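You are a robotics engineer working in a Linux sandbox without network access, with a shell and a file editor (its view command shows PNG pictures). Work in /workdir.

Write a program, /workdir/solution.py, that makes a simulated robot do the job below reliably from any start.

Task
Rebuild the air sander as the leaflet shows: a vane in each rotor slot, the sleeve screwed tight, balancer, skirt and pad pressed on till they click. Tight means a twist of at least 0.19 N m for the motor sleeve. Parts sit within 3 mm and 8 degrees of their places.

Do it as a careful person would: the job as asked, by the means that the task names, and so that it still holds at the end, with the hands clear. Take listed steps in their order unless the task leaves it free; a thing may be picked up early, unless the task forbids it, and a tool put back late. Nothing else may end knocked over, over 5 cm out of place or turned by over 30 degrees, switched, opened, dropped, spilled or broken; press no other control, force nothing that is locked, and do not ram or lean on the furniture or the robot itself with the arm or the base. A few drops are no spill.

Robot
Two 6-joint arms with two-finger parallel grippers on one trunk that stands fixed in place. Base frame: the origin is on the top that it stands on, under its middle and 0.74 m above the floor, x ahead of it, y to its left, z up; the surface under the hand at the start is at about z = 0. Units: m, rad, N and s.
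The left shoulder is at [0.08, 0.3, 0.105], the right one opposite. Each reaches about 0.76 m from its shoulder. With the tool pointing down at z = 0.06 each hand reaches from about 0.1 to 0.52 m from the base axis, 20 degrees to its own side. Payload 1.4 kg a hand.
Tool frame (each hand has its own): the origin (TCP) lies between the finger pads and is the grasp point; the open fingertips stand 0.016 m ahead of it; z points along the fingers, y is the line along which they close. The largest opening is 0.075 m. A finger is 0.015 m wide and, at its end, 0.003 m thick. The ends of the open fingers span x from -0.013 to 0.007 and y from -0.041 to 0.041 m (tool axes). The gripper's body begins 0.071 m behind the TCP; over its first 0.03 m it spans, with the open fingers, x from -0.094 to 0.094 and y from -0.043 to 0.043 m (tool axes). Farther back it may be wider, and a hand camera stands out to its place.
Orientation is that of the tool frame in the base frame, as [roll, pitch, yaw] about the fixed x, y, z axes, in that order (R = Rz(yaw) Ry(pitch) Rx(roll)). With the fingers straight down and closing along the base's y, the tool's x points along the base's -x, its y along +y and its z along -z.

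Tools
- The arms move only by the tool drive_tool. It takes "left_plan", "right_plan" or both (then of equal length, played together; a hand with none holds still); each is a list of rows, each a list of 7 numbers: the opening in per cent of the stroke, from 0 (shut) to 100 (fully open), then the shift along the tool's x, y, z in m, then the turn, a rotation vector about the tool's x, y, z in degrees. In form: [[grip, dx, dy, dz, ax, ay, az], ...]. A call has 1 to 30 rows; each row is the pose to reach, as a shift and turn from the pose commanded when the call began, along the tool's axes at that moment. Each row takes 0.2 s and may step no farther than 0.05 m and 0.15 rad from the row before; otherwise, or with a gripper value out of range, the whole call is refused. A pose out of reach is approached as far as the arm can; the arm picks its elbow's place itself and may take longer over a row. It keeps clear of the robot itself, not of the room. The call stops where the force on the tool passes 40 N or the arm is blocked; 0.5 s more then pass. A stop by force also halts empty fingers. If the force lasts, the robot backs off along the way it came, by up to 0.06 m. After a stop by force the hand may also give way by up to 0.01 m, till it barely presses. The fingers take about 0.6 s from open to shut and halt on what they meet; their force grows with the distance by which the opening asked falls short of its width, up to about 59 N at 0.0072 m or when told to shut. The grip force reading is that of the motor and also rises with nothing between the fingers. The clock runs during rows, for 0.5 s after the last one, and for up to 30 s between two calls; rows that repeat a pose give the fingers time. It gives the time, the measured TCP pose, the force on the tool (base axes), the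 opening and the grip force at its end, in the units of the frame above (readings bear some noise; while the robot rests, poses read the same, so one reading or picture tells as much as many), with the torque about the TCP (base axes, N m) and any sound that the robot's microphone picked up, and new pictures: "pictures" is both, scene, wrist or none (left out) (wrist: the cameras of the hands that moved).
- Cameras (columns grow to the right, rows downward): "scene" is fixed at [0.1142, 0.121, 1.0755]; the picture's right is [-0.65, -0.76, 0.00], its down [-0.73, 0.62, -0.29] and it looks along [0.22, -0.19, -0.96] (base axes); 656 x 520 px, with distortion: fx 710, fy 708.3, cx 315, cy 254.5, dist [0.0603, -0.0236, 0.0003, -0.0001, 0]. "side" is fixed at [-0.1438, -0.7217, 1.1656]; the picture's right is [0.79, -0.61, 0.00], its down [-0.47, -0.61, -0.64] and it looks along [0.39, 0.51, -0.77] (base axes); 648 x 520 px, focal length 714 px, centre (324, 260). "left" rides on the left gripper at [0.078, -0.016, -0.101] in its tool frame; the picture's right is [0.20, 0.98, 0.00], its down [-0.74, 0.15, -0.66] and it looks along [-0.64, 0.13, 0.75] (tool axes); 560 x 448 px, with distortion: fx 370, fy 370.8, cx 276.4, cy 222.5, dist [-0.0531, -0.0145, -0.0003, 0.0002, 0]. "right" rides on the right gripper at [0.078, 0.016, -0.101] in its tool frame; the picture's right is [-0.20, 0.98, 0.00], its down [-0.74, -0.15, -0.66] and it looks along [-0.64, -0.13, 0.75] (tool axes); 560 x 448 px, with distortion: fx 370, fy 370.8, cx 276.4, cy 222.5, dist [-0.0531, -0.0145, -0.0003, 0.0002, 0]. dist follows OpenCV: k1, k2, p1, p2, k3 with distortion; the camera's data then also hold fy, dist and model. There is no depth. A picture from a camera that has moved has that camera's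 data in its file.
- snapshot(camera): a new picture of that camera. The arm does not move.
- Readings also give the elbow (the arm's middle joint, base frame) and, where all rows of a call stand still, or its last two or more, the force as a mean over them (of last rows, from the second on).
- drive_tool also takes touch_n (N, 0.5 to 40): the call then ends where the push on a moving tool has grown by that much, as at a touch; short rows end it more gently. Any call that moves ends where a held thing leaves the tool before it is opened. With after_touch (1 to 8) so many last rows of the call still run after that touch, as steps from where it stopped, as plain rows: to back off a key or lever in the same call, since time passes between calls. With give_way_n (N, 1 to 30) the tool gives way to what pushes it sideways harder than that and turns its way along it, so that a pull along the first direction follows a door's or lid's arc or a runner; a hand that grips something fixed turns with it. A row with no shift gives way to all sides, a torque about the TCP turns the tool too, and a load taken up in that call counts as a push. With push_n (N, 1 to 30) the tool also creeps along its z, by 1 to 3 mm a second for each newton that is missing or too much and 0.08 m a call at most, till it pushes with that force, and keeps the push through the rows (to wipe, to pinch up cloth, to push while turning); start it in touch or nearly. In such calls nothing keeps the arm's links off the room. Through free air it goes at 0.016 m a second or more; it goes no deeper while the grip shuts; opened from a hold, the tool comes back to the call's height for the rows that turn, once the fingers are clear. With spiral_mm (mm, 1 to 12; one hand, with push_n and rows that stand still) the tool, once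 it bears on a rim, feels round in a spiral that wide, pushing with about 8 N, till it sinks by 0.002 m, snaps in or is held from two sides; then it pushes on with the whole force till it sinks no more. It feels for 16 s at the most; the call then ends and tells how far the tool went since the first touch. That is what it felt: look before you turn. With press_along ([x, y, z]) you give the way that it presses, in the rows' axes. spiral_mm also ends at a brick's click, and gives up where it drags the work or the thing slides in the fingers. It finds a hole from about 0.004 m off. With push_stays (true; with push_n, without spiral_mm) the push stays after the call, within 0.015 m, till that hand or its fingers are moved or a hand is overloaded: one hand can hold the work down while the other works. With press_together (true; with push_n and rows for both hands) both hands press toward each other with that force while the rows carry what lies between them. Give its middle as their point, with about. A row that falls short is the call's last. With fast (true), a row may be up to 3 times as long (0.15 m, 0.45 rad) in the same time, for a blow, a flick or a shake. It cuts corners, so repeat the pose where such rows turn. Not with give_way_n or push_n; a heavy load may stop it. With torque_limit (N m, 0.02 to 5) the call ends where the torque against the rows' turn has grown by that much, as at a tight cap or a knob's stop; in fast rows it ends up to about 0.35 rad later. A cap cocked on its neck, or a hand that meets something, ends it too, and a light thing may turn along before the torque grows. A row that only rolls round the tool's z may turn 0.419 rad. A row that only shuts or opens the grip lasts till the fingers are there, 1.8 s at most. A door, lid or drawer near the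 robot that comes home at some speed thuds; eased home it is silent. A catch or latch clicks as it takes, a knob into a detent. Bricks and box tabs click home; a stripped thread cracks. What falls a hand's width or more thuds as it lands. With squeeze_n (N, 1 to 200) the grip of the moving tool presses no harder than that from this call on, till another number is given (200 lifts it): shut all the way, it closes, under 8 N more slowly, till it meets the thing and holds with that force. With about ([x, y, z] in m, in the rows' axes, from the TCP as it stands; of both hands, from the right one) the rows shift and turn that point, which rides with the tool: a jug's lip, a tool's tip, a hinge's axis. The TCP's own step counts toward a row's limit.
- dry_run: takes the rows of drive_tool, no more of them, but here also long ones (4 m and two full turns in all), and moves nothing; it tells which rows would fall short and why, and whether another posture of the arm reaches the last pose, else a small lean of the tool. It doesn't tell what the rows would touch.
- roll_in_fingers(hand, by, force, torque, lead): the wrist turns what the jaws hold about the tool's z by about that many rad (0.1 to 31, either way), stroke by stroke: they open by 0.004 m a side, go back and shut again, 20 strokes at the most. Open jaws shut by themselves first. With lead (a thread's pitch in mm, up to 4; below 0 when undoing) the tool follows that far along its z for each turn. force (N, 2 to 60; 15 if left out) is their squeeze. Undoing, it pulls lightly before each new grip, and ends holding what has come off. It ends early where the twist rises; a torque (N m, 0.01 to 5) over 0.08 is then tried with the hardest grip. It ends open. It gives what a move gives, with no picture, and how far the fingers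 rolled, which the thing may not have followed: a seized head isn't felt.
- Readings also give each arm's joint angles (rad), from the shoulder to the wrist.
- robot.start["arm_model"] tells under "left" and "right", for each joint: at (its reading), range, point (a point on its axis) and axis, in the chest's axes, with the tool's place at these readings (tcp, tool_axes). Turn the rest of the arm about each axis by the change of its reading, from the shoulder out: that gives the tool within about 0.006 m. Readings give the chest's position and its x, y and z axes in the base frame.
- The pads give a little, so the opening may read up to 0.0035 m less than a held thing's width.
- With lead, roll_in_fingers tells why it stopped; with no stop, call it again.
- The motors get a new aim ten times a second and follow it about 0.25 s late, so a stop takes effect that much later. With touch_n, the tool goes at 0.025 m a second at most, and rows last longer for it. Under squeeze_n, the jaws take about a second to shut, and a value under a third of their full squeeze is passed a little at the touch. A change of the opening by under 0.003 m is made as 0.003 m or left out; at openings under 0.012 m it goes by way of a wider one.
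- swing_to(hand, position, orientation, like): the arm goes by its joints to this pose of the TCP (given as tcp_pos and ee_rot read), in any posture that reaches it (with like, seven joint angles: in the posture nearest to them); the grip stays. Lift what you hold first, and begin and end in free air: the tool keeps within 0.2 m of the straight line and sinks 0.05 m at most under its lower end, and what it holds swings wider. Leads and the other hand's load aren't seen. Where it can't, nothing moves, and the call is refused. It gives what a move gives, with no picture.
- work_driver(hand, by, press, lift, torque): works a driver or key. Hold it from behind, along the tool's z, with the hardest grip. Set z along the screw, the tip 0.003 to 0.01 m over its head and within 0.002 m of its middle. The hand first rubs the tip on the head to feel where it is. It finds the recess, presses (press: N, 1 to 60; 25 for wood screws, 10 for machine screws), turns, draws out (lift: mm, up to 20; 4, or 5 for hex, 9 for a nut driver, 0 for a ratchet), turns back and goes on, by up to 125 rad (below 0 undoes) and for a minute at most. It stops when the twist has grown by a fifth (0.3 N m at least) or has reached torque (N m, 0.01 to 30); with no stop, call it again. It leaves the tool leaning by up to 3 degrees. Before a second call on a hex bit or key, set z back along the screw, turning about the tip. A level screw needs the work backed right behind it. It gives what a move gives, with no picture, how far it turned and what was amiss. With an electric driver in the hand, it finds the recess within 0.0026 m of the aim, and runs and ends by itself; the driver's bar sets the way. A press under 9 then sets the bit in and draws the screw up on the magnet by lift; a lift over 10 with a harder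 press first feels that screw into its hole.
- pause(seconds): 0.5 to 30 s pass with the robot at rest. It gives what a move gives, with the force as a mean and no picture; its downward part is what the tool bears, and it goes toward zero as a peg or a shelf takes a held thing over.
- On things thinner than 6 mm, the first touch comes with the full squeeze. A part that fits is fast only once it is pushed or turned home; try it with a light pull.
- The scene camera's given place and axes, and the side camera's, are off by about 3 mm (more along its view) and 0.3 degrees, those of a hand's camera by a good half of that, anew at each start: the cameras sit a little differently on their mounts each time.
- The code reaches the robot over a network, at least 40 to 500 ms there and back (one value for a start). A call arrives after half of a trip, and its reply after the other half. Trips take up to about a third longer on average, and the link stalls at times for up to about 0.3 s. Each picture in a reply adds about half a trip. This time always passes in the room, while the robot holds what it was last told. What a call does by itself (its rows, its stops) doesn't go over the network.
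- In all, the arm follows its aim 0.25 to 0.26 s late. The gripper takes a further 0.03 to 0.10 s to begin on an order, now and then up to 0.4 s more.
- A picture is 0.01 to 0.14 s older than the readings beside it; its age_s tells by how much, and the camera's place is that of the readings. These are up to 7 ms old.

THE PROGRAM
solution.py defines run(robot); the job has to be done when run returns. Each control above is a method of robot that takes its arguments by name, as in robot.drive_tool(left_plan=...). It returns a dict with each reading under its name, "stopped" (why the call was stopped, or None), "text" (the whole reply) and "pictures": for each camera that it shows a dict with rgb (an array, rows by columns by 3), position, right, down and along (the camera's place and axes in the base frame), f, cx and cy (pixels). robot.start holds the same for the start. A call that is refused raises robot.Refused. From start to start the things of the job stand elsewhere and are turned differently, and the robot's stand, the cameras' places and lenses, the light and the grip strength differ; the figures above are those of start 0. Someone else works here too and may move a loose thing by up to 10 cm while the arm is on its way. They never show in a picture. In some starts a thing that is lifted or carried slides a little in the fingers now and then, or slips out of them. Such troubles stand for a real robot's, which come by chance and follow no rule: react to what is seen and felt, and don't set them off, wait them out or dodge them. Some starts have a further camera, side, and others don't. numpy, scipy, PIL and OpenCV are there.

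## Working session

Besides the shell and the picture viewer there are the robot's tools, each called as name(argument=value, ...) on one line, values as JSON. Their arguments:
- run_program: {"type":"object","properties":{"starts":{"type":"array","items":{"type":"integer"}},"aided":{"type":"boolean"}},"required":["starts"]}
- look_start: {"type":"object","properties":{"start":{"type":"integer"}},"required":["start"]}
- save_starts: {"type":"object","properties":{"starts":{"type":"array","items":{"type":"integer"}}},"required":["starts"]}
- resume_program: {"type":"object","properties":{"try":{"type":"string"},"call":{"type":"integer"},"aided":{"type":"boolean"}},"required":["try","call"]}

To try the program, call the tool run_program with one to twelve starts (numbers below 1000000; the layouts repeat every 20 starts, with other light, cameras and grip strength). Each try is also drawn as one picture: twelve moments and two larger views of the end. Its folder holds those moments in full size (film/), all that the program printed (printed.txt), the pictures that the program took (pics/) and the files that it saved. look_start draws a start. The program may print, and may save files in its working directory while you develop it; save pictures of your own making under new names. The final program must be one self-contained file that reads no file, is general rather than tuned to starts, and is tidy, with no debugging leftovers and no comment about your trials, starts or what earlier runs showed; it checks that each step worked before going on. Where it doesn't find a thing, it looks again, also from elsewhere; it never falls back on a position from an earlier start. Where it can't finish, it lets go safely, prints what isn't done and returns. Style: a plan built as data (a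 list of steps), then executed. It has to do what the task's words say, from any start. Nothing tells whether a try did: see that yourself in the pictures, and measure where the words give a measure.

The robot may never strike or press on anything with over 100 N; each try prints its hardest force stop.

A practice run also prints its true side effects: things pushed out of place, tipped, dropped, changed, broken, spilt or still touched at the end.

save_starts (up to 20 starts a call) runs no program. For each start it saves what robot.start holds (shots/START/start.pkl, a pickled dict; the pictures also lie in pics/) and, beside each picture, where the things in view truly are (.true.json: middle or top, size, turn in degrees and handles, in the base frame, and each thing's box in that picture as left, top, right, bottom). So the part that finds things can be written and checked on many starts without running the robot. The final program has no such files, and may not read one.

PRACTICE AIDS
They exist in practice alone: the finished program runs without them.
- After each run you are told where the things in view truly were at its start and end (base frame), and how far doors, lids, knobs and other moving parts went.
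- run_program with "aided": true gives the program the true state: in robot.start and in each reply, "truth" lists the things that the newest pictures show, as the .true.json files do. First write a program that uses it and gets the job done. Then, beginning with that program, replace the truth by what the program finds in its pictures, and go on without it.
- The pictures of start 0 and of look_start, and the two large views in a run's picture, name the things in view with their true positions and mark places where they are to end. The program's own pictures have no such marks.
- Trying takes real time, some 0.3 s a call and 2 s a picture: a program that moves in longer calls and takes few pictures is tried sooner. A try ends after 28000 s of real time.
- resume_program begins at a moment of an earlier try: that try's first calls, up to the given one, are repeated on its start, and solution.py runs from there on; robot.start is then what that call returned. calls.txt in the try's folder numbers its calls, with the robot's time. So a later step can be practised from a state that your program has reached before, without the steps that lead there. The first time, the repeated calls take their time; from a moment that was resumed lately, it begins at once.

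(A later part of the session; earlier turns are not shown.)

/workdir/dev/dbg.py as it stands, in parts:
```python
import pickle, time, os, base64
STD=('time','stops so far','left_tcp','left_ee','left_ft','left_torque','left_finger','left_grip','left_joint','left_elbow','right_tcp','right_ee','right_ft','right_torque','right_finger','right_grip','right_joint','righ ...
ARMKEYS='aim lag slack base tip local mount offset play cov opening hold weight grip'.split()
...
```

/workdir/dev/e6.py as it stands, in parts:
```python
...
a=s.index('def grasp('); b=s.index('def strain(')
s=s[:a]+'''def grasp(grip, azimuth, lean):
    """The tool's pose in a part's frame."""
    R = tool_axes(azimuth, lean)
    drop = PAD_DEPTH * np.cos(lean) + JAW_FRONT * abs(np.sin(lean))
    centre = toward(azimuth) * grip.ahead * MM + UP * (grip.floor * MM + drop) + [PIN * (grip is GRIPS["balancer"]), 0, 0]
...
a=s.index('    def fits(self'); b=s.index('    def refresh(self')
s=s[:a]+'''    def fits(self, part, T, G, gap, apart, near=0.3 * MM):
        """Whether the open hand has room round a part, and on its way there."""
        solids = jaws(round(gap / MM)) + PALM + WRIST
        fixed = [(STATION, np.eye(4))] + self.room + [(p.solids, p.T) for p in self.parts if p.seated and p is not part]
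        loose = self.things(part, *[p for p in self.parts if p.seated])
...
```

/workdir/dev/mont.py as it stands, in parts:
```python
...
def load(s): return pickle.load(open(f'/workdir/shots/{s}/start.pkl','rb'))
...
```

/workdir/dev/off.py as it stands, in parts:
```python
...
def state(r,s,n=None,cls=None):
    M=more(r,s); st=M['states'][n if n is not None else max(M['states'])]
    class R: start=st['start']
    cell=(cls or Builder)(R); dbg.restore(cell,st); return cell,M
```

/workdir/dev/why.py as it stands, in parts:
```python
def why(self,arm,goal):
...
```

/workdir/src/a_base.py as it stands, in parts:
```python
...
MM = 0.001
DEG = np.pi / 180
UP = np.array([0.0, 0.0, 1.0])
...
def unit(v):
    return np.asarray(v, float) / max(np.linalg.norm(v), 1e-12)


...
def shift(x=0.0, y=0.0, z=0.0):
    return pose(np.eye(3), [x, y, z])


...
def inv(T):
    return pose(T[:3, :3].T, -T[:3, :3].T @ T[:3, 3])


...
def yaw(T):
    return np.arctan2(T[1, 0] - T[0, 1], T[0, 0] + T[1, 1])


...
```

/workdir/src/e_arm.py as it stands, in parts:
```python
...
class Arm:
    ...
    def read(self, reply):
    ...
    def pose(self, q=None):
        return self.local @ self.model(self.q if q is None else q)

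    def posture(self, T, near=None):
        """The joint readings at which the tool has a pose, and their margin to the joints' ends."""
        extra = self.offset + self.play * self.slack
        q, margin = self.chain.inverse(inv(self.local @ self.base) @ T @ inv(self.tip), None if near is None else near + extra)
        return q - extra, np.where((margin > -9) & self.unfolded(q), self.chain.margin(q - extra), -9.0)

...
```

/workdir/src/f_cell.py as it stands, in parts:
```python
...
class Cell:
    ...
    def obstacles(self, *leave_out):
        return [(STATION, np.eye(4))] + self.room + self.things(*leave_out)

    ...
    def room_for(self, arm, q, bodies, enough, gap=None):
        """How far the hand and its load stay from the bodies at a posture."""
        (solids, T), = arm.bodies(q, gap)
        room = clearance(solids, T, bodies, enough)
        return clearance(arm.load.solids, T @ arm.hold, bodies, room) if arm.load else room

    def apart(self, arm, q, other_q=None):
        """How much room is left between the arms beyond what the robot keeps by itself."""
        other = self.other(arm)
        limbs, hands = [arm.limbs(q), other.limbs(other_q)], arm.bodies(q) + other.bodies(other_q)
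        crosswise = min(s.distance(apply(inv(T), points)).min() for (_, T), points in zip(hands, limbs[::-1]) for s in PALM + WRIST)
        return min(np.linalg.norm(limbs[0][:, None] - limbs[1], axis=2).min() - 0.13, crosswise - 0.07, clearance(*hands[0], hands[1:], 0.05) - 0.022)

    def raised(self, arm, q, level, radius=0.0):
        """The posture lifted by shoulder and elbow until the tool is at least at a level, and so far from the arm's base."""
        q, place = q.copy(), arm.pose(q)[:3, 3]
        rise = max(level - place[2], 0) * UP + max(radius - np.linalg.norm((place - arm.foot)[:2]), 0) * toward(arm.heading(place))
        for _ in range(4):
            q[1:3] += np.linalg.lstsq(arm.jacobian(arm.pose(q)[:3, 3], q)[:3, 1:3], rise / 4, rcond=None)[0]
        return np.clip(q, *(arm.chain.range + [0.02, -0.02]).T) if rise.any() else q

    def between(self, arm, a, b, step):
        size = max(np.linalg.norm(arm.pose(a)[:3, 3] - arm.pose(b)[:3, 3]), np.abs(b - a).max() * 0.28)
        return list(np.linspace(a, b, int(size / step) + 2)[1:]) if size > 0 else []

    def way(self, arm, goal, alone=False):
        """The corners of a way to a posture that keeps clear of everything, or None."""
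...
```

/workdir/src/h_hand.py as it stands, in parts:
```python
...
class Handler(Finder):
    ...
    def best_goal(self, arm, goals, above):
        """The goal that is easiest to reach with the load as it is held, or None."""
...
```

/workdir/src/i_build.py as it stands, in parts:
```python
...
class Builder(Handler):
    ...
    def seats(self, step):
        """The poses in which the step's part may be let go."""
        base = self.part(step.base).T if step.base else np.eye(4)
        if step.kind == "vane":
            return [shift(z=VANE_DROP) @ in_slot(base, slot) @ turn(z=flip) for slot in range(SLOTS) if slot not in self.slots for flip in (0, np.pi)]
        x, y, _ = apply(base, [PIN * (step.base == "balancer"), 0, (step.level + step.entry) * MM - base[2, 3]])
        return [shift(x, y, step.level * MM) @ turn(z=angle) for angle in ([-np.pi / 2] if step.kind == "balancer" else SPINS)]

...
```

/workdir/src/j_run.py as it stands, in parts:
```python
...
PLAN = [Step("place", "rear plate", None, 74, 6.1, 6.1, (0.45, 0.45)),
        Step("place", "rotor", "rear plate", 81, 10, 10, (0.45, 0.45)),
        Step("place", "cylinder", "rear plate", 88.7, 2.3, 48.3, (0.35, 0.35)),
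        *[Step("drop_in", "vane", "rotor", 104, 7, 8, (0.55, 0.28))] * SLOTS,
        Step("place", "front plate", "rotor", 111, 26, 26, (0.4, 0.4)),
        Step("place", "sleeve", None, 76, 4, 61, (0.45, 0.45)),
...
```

```bash
cd /workdir/dev; cat an.py lg; sed -i "s/STD=('time',/STD=('head pan','time',/" dbg.py; ./lg 25 47 262 334 'step|look|head pan' | cut -c1-220 | head -80
```

```text
"""an.py run: summary of each start of a run"""
import sys,glob,re,pickle,numpy as np
r=int(sys.argv[1])
for d in sorted(glob.glob(f'/workdir/runs/{r:03d}_start*'),key=lambda d:int(d.split('start')[1])):
    try: L=open(d+'/log.txt',errors='ignore').read().split('\n')
    except OSError: continue
    out=[]; held=None; prev=''; nb={}
    for l in L:
        m=re.match(r'\[(\d+) (\d+)s\]\s+(.*)',l)
        if not m: continue
        n,t,x=m.groups()
        if x.startswith('shut'): held=re.match(r'shut (.*?) [\d.]+ ',x).group(1)
        if x.startswith(('plan','=== mark')) and ('STEP' in x or x.startswith('plan')): held=None
        if x.startswith('sunk'): held=None
        if x.startswith('fit'):
            kind=re.match(r'fit (.*?) q=',x).group(1); D=np.array(x.split(' d [')[1].strip(']').split(),float)
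            if kind==held and (np.linalg.norm(D[:3])>2.5 or np.linalg.norm(D[3:])>70): out.append(f'{n}:slide {kind} {np.linalg.norm(D[:3]):.1f}mm {np.linalg.norm(D[3:]):.0f}mr')
        if x.startswith('sight') and np.linalg.norm(D[:3])>12: out.append(f'{n}:moved {kind} {np.linalg.norm(D[:3]):.0f}')
        if x.startswith('BLOCKED'): nb[x[8:]]=nb.get(x[8:],0)+1
        if x.startswith(('FAILED','CRASH')): out.append(f'{n}:{x[:70]}')
        if x.startswith('!') and 'heard: snap' not in x: out.append(f'{n}:{x[2:90]}')
        if 'stopover' in x: out.append(f'{n}:stopover {x.split()[1]}')
    print(d.split('start')[1],f'[{n} calls {t}s]','; '.join(out),nb or '')
#!/bin/bash
# lg run start first last [pattern to drop]
d=$(ls -d /workdir/runs/$(printf %03d $1)_start$2 /workdir/runs/$(printf %03d $1)_start$2_* 2>/dev/null | head -1)
awk -F'[][ ]' -v a=${3:-0} -v b=${4:-99999} '$2>=a && $2<=b' $d/log.txt | grep -v "None \['stops so far\|${5-look \|step \|fit }" | sed 's/  */ /g' | cut -c1-170
[263 447s] look left q=0.53 n=119 d= [-0.03 0.44 -0.09 0.61 -0.78 -0.82]
[263 447s] fit vane q=0.51 n=39 at [105.11 256.97 11.56] up [1.21 0.07] yaw -87.1 d [-0.07 -0.01 -0.23 0.19 2.44 1.97]
[264 449s] step l [ 0 10 0 -7 0 -9] [ 0 6 3 -16 -1 -13]
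[265 450s] step l [0 0 3 3 0 5] [1 1 7 6 0 8]
[266 452s] step l [ 0 0 -6 0 0 0] [ 1 0 -5 -1 0 -1]
[267 452s] look left q=0.53 n=109 d= [-0.36 -0.5 0.35 -0.51 -1.2 -2.06]
[267 452s] fit vane q=0.50 n=39 at [105.09 257.03 11.51] up [1.34 0.06] yaw -87.1 d [ 0. 0.06 -0.05 0.19 2.16 1.16]
[269 455s] shut vane 2.1 25.2
[270 457s] step l [ 0 -12 -61 73 0 0] [ 1 -4 -71 79 0 -1]
[271 457s] look left q=0.52 n=117 d= [-0.74 -0.45 0.75 -0.23 0.78 -0.86]
[271 457s] fit vane q=0.55 n=25 at [106.08 257.49 31.37] up [ 1.68 -0.45] yaw -87.0 d [-0.55 0.07 0.53 8.94 4.57 3.13]
[271 457s] hold [ 6.15 0.6 27.13] gap 2.1
[274 476s] === mark 274 vane above real 1279
[275 476s] look left q=0.71 n=417 d= [-0.23 -0.67 -0.05 -0.22 -1.4 -0.68]
[276 476s] look right q=0.76 n=550 d= [ 0.61 -0.11 -0.4 0.29 0.04 -2.38]
[276 476s] fit vane q=0.66 n=52 at [-17.93 -6.92 117.6 ] up [ 0.69 -0.38] yaw -159.1 d [-0.48 -0.39 0.09 -1.57 0.66 -0.45]
[276 476s] fit rotor q=0.61 n=226 at [-0.17 -0.08 80.89] up [-0.18 -0.17] yaw -87.1 d [ 0.06 -0.06 -0.04 1.6 1.05 -1.06]
[276 476s] align [ -1.88 -0.05 4.3 -6.6 -12.01 0.62]
[277 479s] step l [-19 -5 23 -41 0 -21] [-20 -8 24 -40 -2 -18]
[278 479s] look left q=0.69 n=411 d= [ 0.43 0.13 0.53 -0.32 -2.4 1.84]
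[279 479s] look right q=0.78 n=545 d= [-0.57 -0.38 -0.98 -2.23 0.59 2.14]
[279 479s] fit vane q=0.65 n=52 at [-12.49 -5.57 114.6 ] up [0.06 0.21] yaw -159.2 d [-0.26 -0.07 0.18 0.04 -0.45 -0.4 ]
[279 479s] fit rotor q=0.61 n=213 at [-0.29 -0.16 80.92] up [-0.13 -0.22] yaw -87.0 d [-0.1 -0.11 0.03 0.93 0.93 1.84]
[279 479s] align [-2.22 -0.59 -0.17 3.73 -1.12 4.47]
[280 483s] step l [ 0 3 0 0 13 9] [ 1 1 2 -3 14 4]
[281 483s] look left q=0.68 n=402 d= [ 0.02 -0.62 -0.17 -1.41 -0.83 0.63]
[282 483s] look right q=0.76 n=545 d= [-0.17 -0.25 -0.71 -1.3 0.06 -0.13]
[282 483s] fit vane q=0.55 n=51 at [-10.18 -3.55 115.01] up [-0.55 -0.18] yaw -158.8 d [ 0.37 0.18 -0.14 -0.2 -0.23 -0.01]
[282 483s] fit rotor q=0.61 n=210 at [-0.28 -0.12 80.9 ] up [-0.1 -0.24] yaw -87.3 d [ 0.02 0.04 -0.02 0.26 0.49 -5.43]
[282 483s] align [ 0.62 0.38 -0.6 -3.05 9.6 -7.55]
[283 486s] step l [0 0 0 0 0 7] [ 0 0 -1 1 0 6]
[284 486s] look left q=0.66 n=403 d= [-0.01 -0.72 0.1 -1.91 -1. 1.53]
[285 486s] look right q=0.75 n=546 d= [-0.64 -0.06 -0.62 -1.53 0.71 1.21]
[285 486s] fit vane q=0.57 n=52 at [-10.16 -3.66 114.82] up [-0.55 -0.04] yaw -158.6 d [-0.02 -0.02 -0.03 -0.53 0.5 0.02]
[285 486s] fit rotor q=0.60 n=209 at [-0.25 -0.11 80.92] up [-0.1 -0.24] yaw -87.4 d [ 0.03 0. 0.02 0.11 -0.01 -2.75]
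[285 486s] align [ 0.58 0.24 -0.39 -0.59 9.59 -14.73]
[286 489s] step l [0 0 0 0 0 4] [0 0 1 0 0 0]
[287 489s] look left q=0.68 n=403 d= [-0.03 -0.73 0. -1.7 -0.99 1.16]
[288 489s] look right q=0.77 n=547 d= [-0.49 -0.11 -0.66 -1.67 1.12 0.51]
[288 489s] fit vane q=0.53 n=51 at [-10.01 -3.52 114.73] up [-0.54 -0.02] yaw -158.6 d [ 0.23 0.09 -0.07 -0.22 0.02 -0.25]
[288 489s] fit rotor q=0.61 n=207 at [-0.26 -0.09 80.95] up [-0.1 -0.24] yaw -87.4 d [-0.01 0.02 0.03 -0.01 0.06 0.67]
[288 489s] align [ 0.77 0.31 -0.28 -0.3 9.49 -14.09]
[289 492s] step l [0 0 0 0 0 5] [1 0 0 1 0 7]
[290 492s] look left q=0.69 n=403 d= [-0.37 -0.87 0.11 -1.06 -0.84 0.1 ]
[291 492s] look right q=0.76 n=546 d= [-0.32 -0.12 -0.64 -1.79 -0.06 0.6 ]
[291 492s] fit vane q=0.56 n=53 at [-10.08 -3.86 114.68] up [-0.52 0.24] yaw -158.3 d [-0.02 0.02 -0.14 -0.74 1.57 -0.38]
[291 492s] fit rotor q=0.60 n=207 at [-0.21 -0.11 80.97] up [-0.11 -0.25] yaw -87.9 d [ 0.05 -0.02 0.02 0.17 -0.08 -9.32]
[291 492s] align [ 0.54 -0.05 -0.21 4.31 8.94 -28.86]
[292 495s] step l [ 0 0 0 0 0 -2] [ 1 0 0 0 0 -3]
[293 495s] look left q=0.66 n=403 d= [-0.46 -0.93 -0.05 0.35 -0.41 -1.76]
[294 495s] look right q=0.78 n=543 d= [-0.06 -0.08 -0.08 -0.04 -0.07 0.19]
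[294 495s] fit vane q=0.59 n=52 at [-10.07 -3.82 114.8 ] up [-0.49 0.26] yaw -158.3 d [ 0.1 0.04 0.07 -0.28 0.47 0.11]
[294 495s] fit rotor q=0.61 n=207 at [-0.19 -0.11 80.95] up [-0.11 -0.24] yaw -87.4 d [ 0.01 0.01 -0.02 -0.25 -0.09 8.64]
[294 495s] align [ 0.54 0.07 -0.34 4.69 8.57 -20.06]
[295 499s] step l [ 0 35 0 0 0 0] [ 1 28 0 1 0 2]
[296 501s] step l [ 0 29 0 0 0 0] [-1 13 0 -1 0 -2]
[296 501s] sunk -2.76 [ 0.02 35.06 -4.09 1.21 -0.91 4.37]
[297 501s] look left q=0.67 n=422 d= [-0.47 -1.2 -0.15 -0.99 0.83 -1.09]
[298 501s] look right q=0.75 n=544 d= [-0.31 -0.13 -0.17 -0.54 0.96 1.12]
[298 501s] fit vane q=0.21 n=2 at [ -9.79 -3.5 101.29] up [ 1.02 -1.47] yaw -158.3 d [ 0.02 0.07 0. 0.02 0.01 -0.09]
[298 501s] seen [ 0.74 0.52 -2.66 25.89 17.55 19.87]
[301 505s] look left q=0.69 n=405 d= [-0.27 -0.65 -0.16 -0.61 0.75 -0.15]
[302 505s] look right q=0.80 n=549 d= [ 0.04 -0.15 -0.25 -0.88 -0.14 0.23]
[302 505s] fit rotor q=0.57 n=224 at [-0.4 0.22 81. ] up [-0.09 -0.17] yaw -87.4 d [-0.2 0.36 0.05 -1.1 0.37 0.05]
[302 505s] fit vane q=0.59 n=33 at [-11.39 -3.82 91.74] up [-0.14 0.56] yaw -159.4 d [-0.67 0.02 0.74 -9.73 -2.49 1.36]
[302 505s] fit vane q=0.58 n=33 at [-11.68 -3.85 91.89] up [0.44 0.43] yaw -159.4 d [-0.85 -0.04 -5.11 -7.47 7.74 0.93]
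[302 505s] fit vane q=0.57 n=33 at [-12. -3.9 92.07] up [1.21 0.33] yaw -159.4 d [ -1.04 -0.11 -10.93 -5.7 21.15 1.47]
[302 505s] vane sits? 4 [(np.float64(0.5), np.float64(0.7)), (np.float64(0.48), np.float64(0.9)), (np.float64(0.43), np.float64(1.1))]
[302 505s] === mark 302 STEP 7 vane real 1376
[305 510s] look left q=0.65 n=418 d= [ 0.21 0.36 0.18 0.58 -0.61 0.79]
[305 510s] fit rotor q=0.67 n=139 at [-0.14 0.25 81. ] up [-0.09 0.15] yaw -88.4 d [ 0.26 0.19 -0. -5.61 -0.12 -16.71]
[305 510s] sight rotor 0.64 0 1
[307 513s] look left q=0.64 n=418 d= [ 0.18 0.27 -0.02 -0.1 1.07 0.89]
[307 513s] fit rotor q=0.61 n=132 at [ 0.04 0.49 80.97] up [-0.25 -0.06] yaw -88.4 d [ 0.1 0.13 -0.03 3.75 -2.7 -0.85]
[309 516s] shut rotor 9.1 50.8
[313 524s] look left q=0.70 n=244 d= [ 0.61 -0.22 -0.23 0.05 -1.13 -0.28]
[313 524s] fit rotor q=0.68 n=141 at [-0.54 0.37 80.86] up [0.11 0.38] yaw 156.6 d [-0.09 0.34 -0.14 -6.7 1.92 -7.18]
[313 524s] plan vane left direct lean 33 4.34 0.02 [-0.04 0.55 1.48 1.09 2.14 1.43] [ 0.67 -0.04 1.89 0.73 1.7 0.13]
[317 538s] look left q=0.62 n=101 d= [-1.5 -0.45 0.18 -2.3 5.77 1.75]
[317 538s] fit vane q=0.68 n=40 at [105.25 294.89 11.58] up [1.5 0.14] yaw -87.1 d [ 0.51 -0.09 -0.42 -1.76 26.24 50.28]
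```

```bash
cd /workdir/dev; ls ../runs | tail -12; ls ../runs/025_start47* | grep -v '^o_' | head -30; cat why.py p5.py off.py
```

```text
024_start9
025_start43
025_start44
025_start45
025_start47
025_start48
025_start50
025_start51
025_start56
025_start57
025_start58
025_start59
calls.txt
film
film.png
log.pkl
log.txt
more.pkl
pics
printed.txt
solution.py
def why(self,arm,goal):
    bodies, ends = self.obstacles(), [arm.q, goal]
    rooms = [self.room_for(arm, q, bodies, 0.015) - 0.001 for q in ends]
    places = [arm.pose(q)[:3, 3] for q in ends]
    closest = min(0, self.apart(arm, arm.q) - 0.002); out=[]
    for level in (.1,.13,.16,.19,.22,.26):
        corners = [arm.q] + [self.raised(arm, q, level) for q in ends] + [goal]; bad=set()
        for i,(a,b) in enumerate(zip(corners, corners[1:])):
            for q in self.between(arm,a,b,.011):
                place = arm.pose(q)[:3, 3]
                wanted = min(0.014, *[room + 0.12 * max(np.linalg.norm(place - p) + min(room, 0) * 3 - .06, 0) for room, p in zip(rooms, places)])
                if self.room_for(arm,q,bodies,max(wanted,0))<wanted: bad.add(f'r{i}')
                if arm.limbs(q)[:,2].min()<=.09: bad.add(f'l{i}')
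                if self.apart(arm,q)<closest: bad.add(f'a{i}')
                if not(arm.unfolded(q) or not arm.unfolded(arm.q)): bad.add(f'u{i}')
        out.append(''.join(sorted(bad)))
    return '['+' '.join(out)+']'
from off import *
exec(open('why.py').read())
cell,M=state(24,9,666); a,o=cell.arms; p=cell.part('balancer'); st=PLAN[11]
m=cell.plan(p,p.T,cell.seats(st),.02); q=a.posture(p.T@m.grasp@shift(z=-BACK_OFF))[0]
print(a.q,o.q,q,cell.apart(a,q),cell.way(a,q) is None,cell.way(a,q,True) is None,why(cell,a,q), cell.parking(o))
cell,M=state(24,9,226); a,o=cell.arms; st=PLAN[3]
g=cell.best_goal(a,cell.seats(st),.018); q=a.posture(shift(z=.018)@g@inv(a.hold))[0]
print(a.q,o.q,q,cell.apart(a,q),cell.way(a,q) is None,cell.way(a,q,True) is None,why(cell,a,q),[cell.room_for(a,x,cell.obstacles(),.015) for x in (a.q,q)])
from dw import *
import re
for f in sorted(glob.glob('/workdir/src/[e-z]_*.py')): exec(compile(open(f).read(),f,'exec'))
exec(open('/workdir/dev/dbg.py').read())
dbg.say=lambda *a: print(*[np.round(x,2) if isinstance(x,(np.ndarray,float)) else x for x in a]); dbg.show=lambda *a,**k: None
def more(r,s): return pickle.load(open(glob.glob(f'/workdir/runs/{r:03d}_start{s}*')[0]+'/more.pkl','rb'))
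def state(r,s,n=None,cls=None):
    M=more(r,s); st=M['states'][n if n is not None else max(M['states'])]
    class R: start=st['start']
    cell=(cls or Builder)(R); dbg.restore(cell,st); return cell,M
```

```bash
cd /workdir/dev; export OMP_NUM_THREADS=1 OPENBLAS_NUM_THREADS=1; sed -i "s/if x.startswith('!') and 'heard: snap' not in x:/if x.startswith('!') and 'heard: snap' not in x and not x.endswith(\"]']\") :/" an.py; ./lg 25 47 313 334; cat > p5.py <<'E'
from off import *
exec(open('why.py').read())
for s,n in ((47,325),(57,357)):
    cell,M=state(25,s,n); a,o=cell.arms; st=PLAN[3]
    print(a.load and a.load.kind, a.q, a.pose()[:3,3], cell.room[1][1][:3,3], a.foot)
    g=cell.best_goal(a,cell.seats(st),.018); q=a.posture(shift(z=.018)@g@inv(a.hold))[0]
    print(a.q,o.q,q,cell.apart(a,q),cell.way(a,q) is None,cell.way(a,q,True) is None,why(cell,a,q),[cell.room_for(a,x,cell.obstacles(),.015) for x in (a.q,q)])
    for lv in (.07,.1,.13,.16,.19,.22):
        for rad in (0,):
            r=cell.raised(a,a.q,lv,rad); print(lv,r,a.pose(r)[:3,3],[round(cell.room_for(a,r,[b],.05),3) for b in cell.obstacles()[:3]])
E
python3 p5.py
```

```text
[313 524s] plan vane left direct lean 33 4.34 0.02 [-0.04 0.55 1.48 1.09 2.14 1.43] [ 0.67 -0.04 1.89 0.73 1.7 0.13]
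[317 538s] sight vane 0.6 0 1
[323 546s] shut vane 2.4 8.7
[325 548s] hold [ 4.63 0.64 27.15] gap 2.4
[325 548s] FAILED there is no free way for the left arm
[325 548s] === mark 325 failed real 1475
[328 559s] FAILED there is no free way for the left arm
[328 559s] === mark 328 failed real 1497
[330 567s] FAILED there is no free way for the left arm
[330 567s] === mark 330 failed real 1514
[330 567s] === mark 330 END real 1514
vane [-0.03  0.59  1.34  1.25  2.14  1.49] [0.11 0.28 0.06] [ 0.19 -0.    0.  ] [-0.3   0.22  0.06]
[-0.03  0.59  1.34  1.25  2.14  1.49] [ 0.47  0.05  1.55  1.13  0.99 -0.97] [ 0.67 -0.03  1.81  0.82  1.68  0.13] 0.028000000000000004 False False [   r2 r2 r2] [np.float64(0.01139134397693383), np.float64(0.0009778038042866704)]
0.07 [-0.03  0.55  1.34  1.25  2.14  1.49] [0.11 0.28 0.07] [np.float64(0.026), np.float64(0.045), np.float64(0.042)]
0.1 [-0.03  0.47  1.35  1.25  2.14  1.49] [0.11 0.28 0.1 ] [0.05, 0.05, 0.05]
0.13 [-0.03  0.39  1.35  1.25  2.14  1.49] [0.11 0.28 0.13] [0.05, 0.05, 0.05]
0.16 [-0.03  0.32  1.35  1.25  2.14  1.49] [0.1  0.28 0.16] [0.05, 0.05, 0.05]
0.19 [-0.03  0.25  1.33  1.25  2.14  1.49] [0.1  0.28 0.19] [0.05, 0.05, 0.05]
0.22 [-0.03  0.19  1.31  1.25  2.14  1.49] [0.1  0.28 0.22] [0.05, 0.05, 0.05]
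vane [-0.04  0.61  1.29  1.3   2.16  1.59] [0.11 0.28 0.06] [ 0.18 -0.02  0.  ] [-0.31  0.22  0.06]
[-0.04  0.61  1.29  1.3   2.16  1.59] [ 0.47  0.07  1.54  1.16  1.01 -0.9 ] [ 0.62 -0.03  1.81  0.83  1.62  0.1 ] 0.028000000000000004 False False [   r2 r2 r2] [np.float64(0.014535077572625388), np.float64(0.0009586235948159053)]
0.07 [-0.04  0.59  1.3   1.3   2.16  1.59] [0.11 0.28 0.07] [np.float64(0.025), np.float64(0.043), np.float64(0.046)]
0.1 [-0.04  0.5   1.31  1.3   2.16  1.59] [0.11 0.28 0.1 ] [0.05, 0.05, 0.05]
0.13 [-0.04  0.43  1.31  1.3   2.16  1.59] [0.11 0.28 0.13] [0.05, 0.05, 0.05]
0.16 [-0.04  0.36  1.3   1.3   2.16  1.59] [0.1  0.28 0.16] [0.05, 0.05, 0.05]
0.19 [-0.04  0.29  1.29  1.3   2.16  1.59] [0.1  0.28 0.19] [0.05, 0.05, 0.05]
0.22 [-0.04  0.23  1.27  1.3   2.16  1.59] [0.1  0.28 0.22] [0.05, 0.05, 0.05]
```

View /workdir/runs/025_start47/film.png

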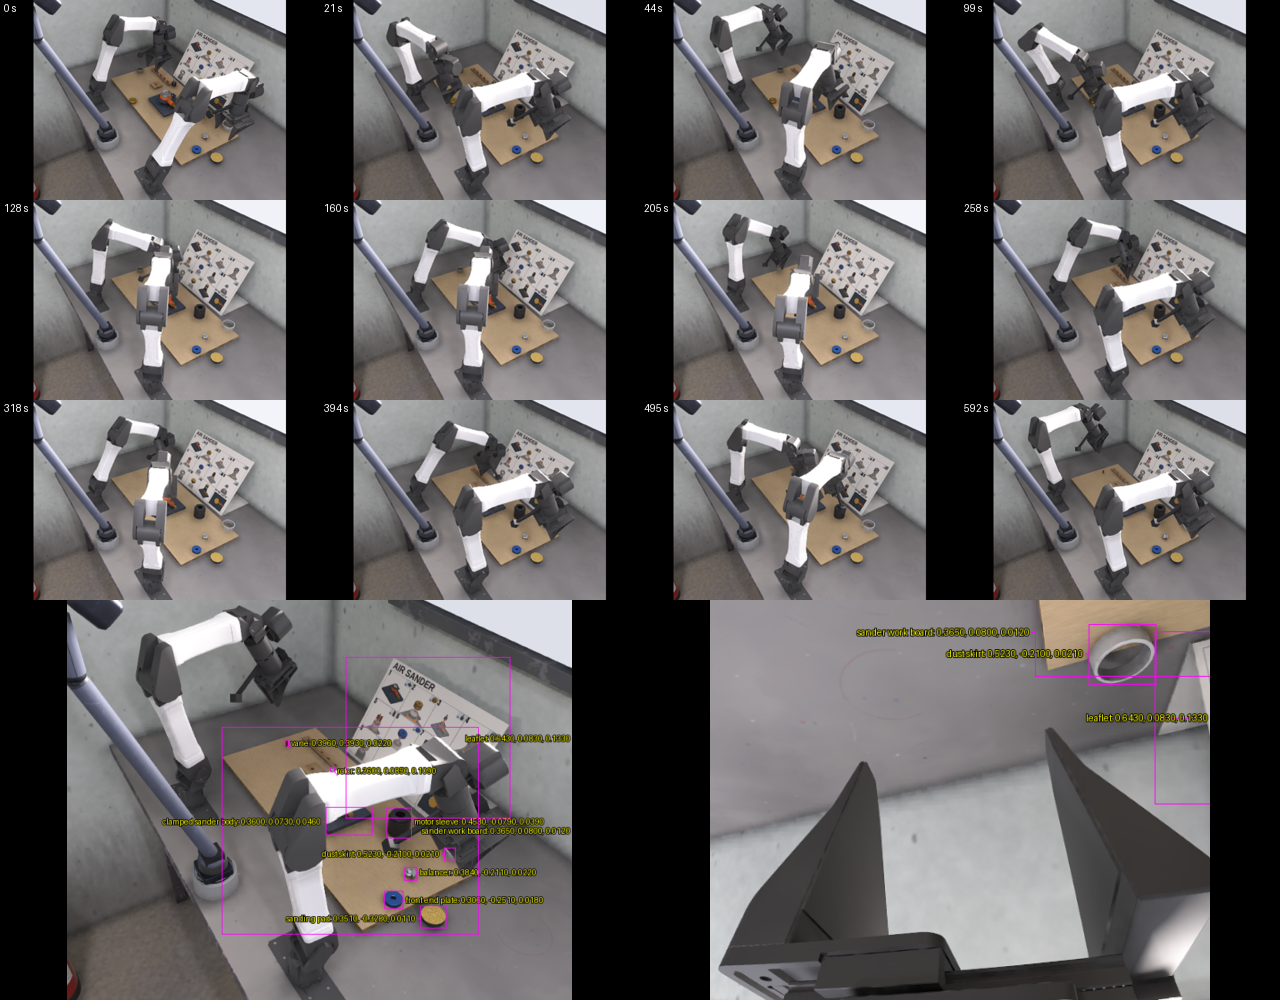

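```bash
cd /workdir/dev; export OMP_NUM_THREADS=1 OPENBLAS_NUM_THREADS=1; cat > p5.py <<'E'
from off import *
exec(open('why.py').read())
for s,n in ((47,325),(57,357)):
    cell,M=state(25,s,n); a,o=cell.arms; st=PLAN[3]; above=.018
    goal=cell.best_goal(a,cell.seats(st),.018)
    aside = unit(goal[:3, 3] * [1, 1, 0]) * (6 * MM)
    waiting = shift(*aside @ goal[:3, :3] + UP * above)
    q,m=a.posture(goal@waiting@inv(a.hold))
    print(goal[:3,3],yaw(goal)/DEG,a.pose(q)[:3,3],m)
    print(a.q,o.q,q,cell.apart(a,q),cell.way(a,q) is None,cell.way(a,q,True) is None,why(cell,a,q),[cell.room_for(a,x,cell.obstacles(),.015) for x in (a.q,q)])
    for lv in (.13,.16,.19,.22):
        r=cell.raised(a,q,lv); r0=cell.raised(a,a.q,lv)
        print(lv,[round(cell.room_for(a,x,cell.obstacles(),.02)*1e3,1) for x in cell.between(a,r0,r,.011)[-12:]],[round(cell.room_for(a,x,cell.obstacles(),.02)*1e3,1) for x in cell.between(a,r,q,.011)])
E
python3 p5.py
```

```text
[-0.01  0.    0.1 ] 156.55051242512317 [-0.03  0.01  0.15] 0.713789480849631
[-0.03  0.59  1.34  1.25  2.14  1.49] [ 0.47  0.05  1.55  1.13  0.99 -0.97] [ 0.67 -0.06  1.83  0.82  1.69  0.13] 0.028000000000000004 True True [r1 r1 r1 r2 r2 r2] [np.float64(0.01139134397693383), np.float64(0.006975410499611129)]
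0.13 [20.0, 20.0, 20.0, 20.0, 20.0, 20.0, np.float64(16.5), np.float64(9.9), np.float64(9.7), np.float64(7.4), np.float64(4.0), np.float64(7.0)] []
0.16 [20.0, 20.0, 20.0, 20.0, 20.0, 20.0, 20.0, 20.0, np.float64(15.0), np.float64(9.3), np.float64(4.1), np.float64(6.2)] [np.float64(6.5), np.float64(7.0)]
0.19 [20.0, 20.0, 20.0, 20.0, 20.0, 20.0, 20.0, 20.0, 20.0, 20.0, 20.0, 20.0] [np.float64(19.0), np.float64(7.6), np.float64(5.9), np.float64(7.0)]
0.22 [20.0, 20.0, 20.0, 20.0, 20.0, 20.0, 20.0, 20.0, 20.0, 20.0, 20.0, 20.0] [20.0, 20.0, 20.0, np.float64(17.8), np.float64(6.9), np.float64(5.6), np.float64(7.0)]
[-0.01  0.01  0.1 ] 149.8247752563667 [-0.02  0.01  0.15] 0.7035697218723933
[-0.04  0.61  1.29  1.3   2.16  1.59] [ 0.47  0.07  1.54  1.16  1.01 -0.9 ] [ 0.62 -0.05  1.83  0.83  1.62  0.1 ] 0.028000000000000004 True True [r1 r1 r1 r2 r2 r2] [np.float64(0.014535077572625388), np.float64(0.00685414781650312)]
0.13 [20.0, 20.0, 20.0, 20.0, 20.0, 20.0, np.float64(14.9), np.float64(9.0), np.float64(9.3), np.float64(7.0), np.float64(5.1), np.float64(6.9)] []
0.16 [20.0, 20.0, 20.0, 20.0, 20.0, 20.0, 20.0, 20.0, np.float64(14.7), np.float64(8.5), np.float64(5.0), np.float64(6.1)] [np.float64(6.5), np.float64(6.9)]
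0.19 [20.0, 20.0, 20.0, 20.0, 20.0, 20.0, 20.0, 20.0, 20.0, 20.0, 20.0, 20.0] [np.float64(17.9), np.float64(6.9), np.float64(5.8), np.float64(6.9)]
0.22 [20.0, 20.0, 20.0, 20.0, 20.0, 20.0, 20.0, 20.0, 20.0, 20.0, 20.0, 20.0] [20.0, 20.0, 20.0, np.float64(17.2), np.float64(6.5), np.float64(5.5), np.float64(6.9)]
```

```bash
cd /workdir/dev; ./lg 25 48 0 170 'step|look' | head -60; cat ../runs/025_start48/printed.txt | tail -5; echo; ./lg 25 44 70 110 'step' | head -60; ./lg 25 44 675 700 'look'
```

```text
[3 3s] station 0.69 [369.02 35.8 -2.91] -0.0
[5 9s] look left q=0.58 n=434 d= [ 0.38 -0.31 -0.22 5.44 10.36 -1. ]
[7 12s] look left q=0.63 n=381 d= [-1.12 0.26 -0.86 2.29 1.44 -2.32]
[9 15s] look left q=0.60 n=535 d= [-0.87 2.25 -0.51 6.15 5.35 2.22]
[11 18s] look left q=0.62 n=497 d= [-3.02 -3.24 0.26 -5.09 8.85 -2.3 ]
[13 24s] look left q=0.70 n=105 d= [-2.76 -0.6 -1.94 -3.94 7.44 -0.03]
[15 26s] look left q=0.61 n=123 d= [ 0.17 0.35 -0.14 1.12 -1.28 1.79]
[17 29s] look left q=0.62 n=174 d= [ 0.3 -0.08 0.08 2.04 -2.67 -1.17]
[20 35s] look right q=0.73 n=464 d= [ 0.07 0.05 -0.05 0.03 0.13 -0.02]
[22 38s] look right q=0.80 n=299 d= [-2.86 0.71 -0.37 -0.13 2.23 4.33]
[24 40s] look right q=0.82 n=350 d= [-2.01 -2.05 -1.92 -7.99 9.94 -0.02]
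[26 44s] look right q=0.75 n=572 d= [-2.12 1.01 -0.72 0.96 6.54 1.71]
[28 46s] look right q=0.68 n=389 d= [-0.27 0.42 -0.44 -1.01 -2.69 1.48]
[30 52s] look right q=0.86 n=49 d= [-0.65 -1.74 -0.83 -3.56 0.92 0.09]
[32 54s] look right q=0.80 n=51 d= [-0.6 -0.67 -0.6 -0.68 1.79 -0.52]
[34 58s] look right q=0.86 n=58 d= [ 1.96 -0.16 1.33 1.72 -3.73 -0.78]
[35 60s] leaflet 0.86 [178.38 -4.9 1.96]
[35 60s] fit vane q=0.58 n=243 at [105.45 142.88 11.6 ] up [-0.11 0.2 ] yaw -90.1 d [ 0.43 -0.08 -0.4 -3.55 -1.99 -2.52]
[35 60s] fit vane q=0.59 n=273 at [105.21 181.03 11.68] up [ 0.03 -0. ] yaw -90.3 d [ 0.21 0.03 -0.32 0.03 0.49 -5.6 ]
[35 60s] fit vane q=0.63 n=221 at [105.34 219.11 11.48] up [-0.08 0.16] yaw -90.3 d [ 0.32 0.14 -0.52 -2.73 -1.35 -4.57]
[35 60s] fit vane q=0.63 n=172 at [105.29 257.25 11.5 ] up [-0.03 -0.1 ] yaw -90.1 d [ 0.28 0.24 -0.5 1.73 -0.56 -1.76]
[35 60s] fit vane q=0.62 n=164 at [105.19 295.25 11.57] up [ 0.05 -0.05] yaw -90.3 d [ 0.2 0.24 -0.43 0.89 0.83 -6.01]
[35 60s] found front plate 0.74 [ -95.4 -146.29 12.41] tilt 1.19
[35 60s] found sleeve 0.73 [ 31.07 -175.32 11.24] tilt 0.96
[35 60s] found skirt 0.7 [ 68.04 -423.66 -0.42] tilt 0.45
[35 60s] found rear plate 0.62 [-111.39 41.75 12.57] tilt 1.7
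[35 60s] found pad 0.58 [ 98.68 -335.33 11.63] tilt 0.72
[35 60s] found balancer 0.49 [ -34.37 -346.03 10.73] tilt 0.73
[35 60s] found cylinder 0.46 [ 9.51 353.29 9.35] tilt 3.6
[35 60s] === mark 35 STEP 0 rear plate real 554
[35 60s] sits? rear plate [111.39 41.75 61.43] 1.7 False
[35 60s] plan rear plate left direct lean 22 3.24 0.02 [ 0.85 -0.07 2.24 0.57 1.55 0.07] [ 0.71 0.29 1.59 0.87 1.52 -0.07]
[38 95s] look left q=0.52 n=354 d= [ 0.23 0.03 1.28 -0.02 -3.53 1.01]
[38 95s] fit rear plate q=0.61 n=138 at [-109.69 41.23 10.89] up [-0.2 -0.22] yaw -0.1 d [ 1.52 -0.76 -1.67 27.36 -21.53 -9.98]
[38 95s] sight rear plate 0.59 4 5
[40 98s] look left q=0.51 n=250 d= [-0.57 0.15 0.05 -2.49 -1.58 0.02]
[40 98s] fit rear plate q=0.55 n=128 at [-110.16 41.9 11.32] up [ 0.67 -0.05] yaw 0.5 d [-0.34 0.69 0.43 -3.02 15.26 0.04]
[41 100s] step l [0 9 0 2 0 8] [-1 9 0 1 -2 7]
[42 100s] look left q=0.46 n=224 d= [-0.04 0.21 0.02 -2.81 -0.95 0.23]
[42 100s] fit rear plate q=0.53 n=144 at [-110.47 41.85 11.54] up [1.11 0.1 ] yaw 0.5 d [-0.24 -0.02 0.22 -2.54 7.66 0.04]
[44 104s] shut rear plate 38.7 56.9
[46 105s] look left q=0.55 n=276 d= [ 0.91 0.13 1.27 -2.22 -2.28 3.16]
[46 105s] fit rear plate q=0.52 n=132 at [-110.09 42.12 31.44] up [-0.03 0.06] yaw 0.5 d [ 0.43 -0.08 0.03 3.86 -19.31 0.07]
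[46 105s] hold [ 6.1 0.38 25.34] gap 38.7
[48 113s] === mark 48 rear plate above real 613
[49 113s] look left q=0.66 n=253 d= [ 0.41 0.66 0.59 -1.17 -2.13 -0.17]
[50 113s] look right q=0.79 n=503 d= [ 0.98 1.1 0.93 2.06 -1.32 1.33]
[50 113s] fit rear plate q=0.47 n=206 at [-4.51 3.32 86.05] up [ 1.31 -1.35] yaw -0.1 d [-0.53 0.5 0.4 12.32 8.95 -0.1 ]
[50 113s] align [ 4.43 -3.21 4.23 -23.56 -22.92 2.43]
[51 116s] step l [ 0 -9 0 -21 0 -1] [ 1 -4 1 -24 2 -3]
[52 116s] look left q=0.67 n=255 d= [ 0.33 -0.27 0.8 -2.44 -4.56 -0.33]
[53 116s] look right q=0.79 n=516 d= [ 0.5 0.3 0.57 1.4 -1.02 0.42]
[53 116s] fit rear plate q=0.50 n=203 at [-0.11 0.13 87.6 ] up [ 0.66 -0.98] yaw -0.3 d [-0.12 0.18 0.19 6.66 6.63 0.01]
[53 116s] align [ 0.08 -0.09 2.5 -17.05 -11.62 5.64]
[54 119s] step l [ -2 -19 45 -46 -3 5] [ -4 -15 40 -42 -11 2]
[55 119s] look left q=0.67 n=258 d= [ 0.67 -0.02 0.39 -2.48 -2.3 0.47]
[56 119s] look right q=0.78 n=512 d= [ 0.45 0.18 0.36 0.53 -1.47 0.45]
[56 119s] fit rear plate q=0.53 n=204 at [-0.54 -0.92 83.38] up [-0.08 0.05] yaw -0.4 d [-0.07 -0.03 -0.06 -0.26 -5.76 0.03]
[56 119s] align [0.54 0.92 0.22 0.93 1.41 6.88]
[57 122s] step l [ 0 0 0 0 0 -20] [ 2 0 2 -2 1 -22]
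failure the rotor is not to be found at 1
real 2276

[70 149s] look right q=0.70 n=508 d= [ 0.29 -0.06 -0.37 -0.22 0.15 -0.49]
[70 149s] fit rear plate q=0.52 n=201 at [ 0.1 -0.07 84.27] up [ 1.06 -0.36] yaw -28.9 d [ 0.11 0. -0.04 1.64 -0.26 -0.02]
[70 149s] align [ -0.11 0.01 -0.67 -6.45 -18.52 -18.65]
[71 153s] sunk 0.84 [ 0.25 14.36 -13.9 -2.47 1.33 0.21]
[72 153s] look left q=0.68 n=255 d= [ 0.14 0.4 -0.69 -0.97 1.5 1.76]
[73 153s] look right q=0.71 n=495 d= [ 0.24 -0.1 -0.24 0.03 0.12 -0.57]
[73 153s] fit rear plate q=0.46 n=140 at [-0.18 0.18 75.79] up [ 1.98 -1.21] yaw -29.0 d [ 0.02 -0.04 -0.05 0.84 -0.37 -0.03]
[73 153s] seen [-0.18 0.18 1.79 21.47 34.32 17.93]
[76 159s] look left q=0.72 n=282 d= [ 0.35 -0.07 0.28 -2.32 0.38 1.89]
[77 159s] look right q=0.69 n=520 d= [ 0.21 -0.03 -0.01 0.35 -0.24 -0.48]
[77 159s] fit rear plate q=0.51 n=263 at [ 0.32 -0.19 74.14] up [-0.27 -0.94] yaw -29.0 d [ 0.28 -0.33 0.14 16.35 -4.66 -0. ]
[77 159s] sits? rear plate [0.32 0.19 0.14] 0.97 False
[77 159s] === mark 77 STEP 1 rotor real 572
[77 159s] sits? rotor [ 70.4 193.81 69.31] 0.68 False
[77 159s] plan rotor left direct lean 22 3.44 0.02 [ 0.17 0.18 1.88 0.65 1.5 -0.08] [ 0.72 0.26 1.5 0.96 1.5 -0.05]
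[80 165s] look left q=0.61 n=187 d= [-0.43 -0.16 -0.63 1.43 2.66 -4.48]
[80 165s] fit rotor q=0.58 n=223 at [ 71.13 193.12 11.22] up [-0.57 0.1 ] yaw 13.7 d [ 0.54 -0.14 -0.48 -3. 1.79 -7.39]
[80 165s] sight rotor 0.57 0 49
[82 171s] look left q=0.51 n=160 d= [-0.01 0.09 -0.34 2.63 1.06 -2.59]
[82 171s] fit rotor q=0.51 n=222 at [ 70.97 193.02 11.38] up [-0.53 0.26] yaw 13.7 d [-0.13 -0.02 0.17 -2.79 0.82 -0.64]
[86 177s] look left q=0.54 n=158 d= [ 0.46 1.04 -0.45 2.68 0.91 -0.22]
[86 177s] fit rotor q=0.54 n=220 at [ 70.88 193.17 11.46] up [-0.46 0.12] yaw 13.6 d [-0.06 0.07 0.08 2.52 1.19 -0.72]
[88 181s] shut rotor 8.7 52.3
[89 184s] ! drive_tool stopped in row 4 (left hand): the held thing left the tool; the commanded pose is now the measured one ['stopped in row 4 (left hand): the held thi
[90 185s] FAILED the left arm was stopped: stopped in row 4 (left hand): the held thing left the tool; the commanded pose is now the measured one
[90 185s] === mark 90 failed real 606
[94 191s] look left q=0.57 n=291 d= [-0.54 0.22 -0.48 3.55 1.63 -2.14]
[94 191s] fit rotor q=0.57 n=227 at [ 73.98 192.18 11.15] up [-0.29 0.14] yaw 8.5 d [ 0.36 -0.24 -24.11 3.61 17.84 -88.84]
[94 191s] sight rotor 0.53 19 34
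[94 191s] sits? rotor [ 73.74 192.65 69.85] 0.32 False
[94 191s] plan rotor left direct lean 22 3.44 0.02 [0.19 0.2 1.85 0.66 1.56 0.07] [ 0.72 0.27 1.49 0.96 1.51 -0.05]
[97 198s] look left q=0.56 n=176 d= [-0.22 -0.24 -0.13 0.89 1.52 -1.24]
[97 198s] fit rotor q=0.60 n=207 at [ 74.39 192.54 10.84] up [-0.57 0.02] yaw 8.6 d [ 0.28 0.3 -0.31 2.17 -4.79 1.57]
[97 198s] sight rotor 0.59 1 34
[99 203s] look left q=0.56 n=154 d= [ 0.39 1.06 -0.67 2.4 1.52 0.23]
[99 203s] fit rotor q=0.59 n=201 at [ 73.74 192.4 11.56] up [-0.29 0.17] yaw 8.5 d [-0.51 -0.07 0.72 -2.62 4.9 -1.06]
[105 212s] look left q=0.51 n=156 d= [ 0.2 -0.41 0.27 -0.68 0.16 -0.91]
[105 212s] fit rotor q=0.57 n=199 at [ 73.65 192.37 11.54] up [-0.24 0.14] yaw 8.5 d [-0.07 -0.04 -0.02 0.55 0.73 -0.58]
[109 218s] look left q=0.53 n=154 d= [ 0.08 0.11 -0.18 1.59 0.16 -1.57]
[109 218s] fit rotor q=0.59 n=201 at [ 74.01 192.45 11.25] up [-0.38 0.08] yaw 8.5 d [ 0.29 0.05 -0.29 1.06 -2.39 0.38]
[675 1260s] fit skirt q=0.75 n=271 at [ -0.02 0.23 121.81] up [-2.03 3.11] yaw 36.1 d [-0.17 -0.16 0.14 0.24 4.14 -0.22]
[675 1260s] seen [ 0.05 0.19 2.51 -56.22 -32.53 106.86]
[676 1263s] press 4 0.99 [5.7, 2.4, 13.2]
[677 1265s] press 8 -0.05 [3.3, -1.9, 14.7]
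[678 1266s] press 12 -0.5 [3.4, -2.0, 17.4]
[679 1268s] press 16 -3.0 [1.1, -3.1, 19.9]
[680 1269s] press 20 -8.0 [1.8, -4.1, 21.9]
[681 1270s] press 24 -8.51 [4.8, -0.8, 28.8]
[682 1272s] press 28 -9.34 [5.5, 1.3, 31.5]
[683 1273s] press 32 -10.37 [5.1, 2.6, 36.8]
[684 1275s] ! drive_tool stopped in row 2 (right hand): the arm was blocked; the commanded pose is now the measured one ['stopped in row 2 (right hand): the arm was block
[685 1276s] FAILED the right arm was stopped: stopped in row 2 (right hand): the arm was blocked; the commanded pose is now the measured one
[685 1276s] === mark 685 failed real 2855
[687 1280s] step r [ 0 -75 -22 0 0 0] [ -3 -74 -34 -2 -2 2]
[689 1284s] step l [ 2 28 -10 5 7 2] [-1 41 -4 9 -1 -1]
[689 1284s] === mark 689 skirt above real 2875
[691 1284s] fit skirt q=0.63 n=317 at [ 0.72 3.01 160.61] up [-0.53 -1.47] yaw 29.7 d [ 0.32 0.27 0.05 17.99 -9.4 0.01]
[691 1284s] fit sleeve q=0.62 n=282 at [ 0.14 -0.18 70.75] up [0.18 0.14] yaw 17.4 d [ 0.27 -0.1 -0.21 -0.59 3.84 -0.11]
[691 1284s] align [ -1.89 -2.47 -1.23 -25.69 9.13 5.82]
[692 1288s] step r [ 0 16 -26 32 0 -32] [ 2 18 -37 35 1 -27]
[694 1288s] fit skirt q=0.62 n=316 at [ 0.75 1.14 161.88] up [-0.41 -0.27] yaw 30.9 d [-0.07 -0.1 0.11 -0.07 0.17 -0. ]
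[694 1288s] fit sleeve q=0.62 n=283 at [-0.05 -0.12 70.74] up [0.26 0.16] yaw 17.4 d [-0.15 0.06 -0. -0.36 1.46 -0.04]
[694 1288s] align [ -1.07 -0.67 -2.57 -4.6 7.27 -14.91]
[695 1292s] step r [ 0 0 7 0 0 -4] [ 2 0 -1 1 2 0]
[697 1292s] fit skirt q=0.61 n=316 at [ 0.66 1.35 162.04] up [-0.51 -0.26] yaw 30.8 d [ 0.08 0.07 -0.07 0.22 -0.84 0. ]
[697 1292s] fit sleeve q=0.61 n=284 at [-0.21 -0.03 70.76] up [0.24 0.17] yaw 17.4 d [-0.16 0.1 0.01 -0.19 -0.39 0.02]
[697 1292s] align [ -1.19 -0.72 -2.73 -4.45 9. -14.43]
[698 1296s] step r [ 0 0 8 0 0 -4] [ 0 -2 11 -2 1 -6]
[700 1296s] fit skirt q=0.62 n=313 at [ -0.18 0.1 159.39] up [-0.34 0.23] yaw 31.2 d [-0.03 -0. -0.02 -0.38 0.66 -0.01]
[700 1296s] fit sleeve q=0.60 n=284 at [-0.26 0.05 70.77] up [0.2 0.12] yaw 17.4 d [-0.07 0.05 0.01 0.83 -0.73 -0.03]
[700 1296s] align [ 0.13 0. -0.09 4.04 5.86 -20.29]
```

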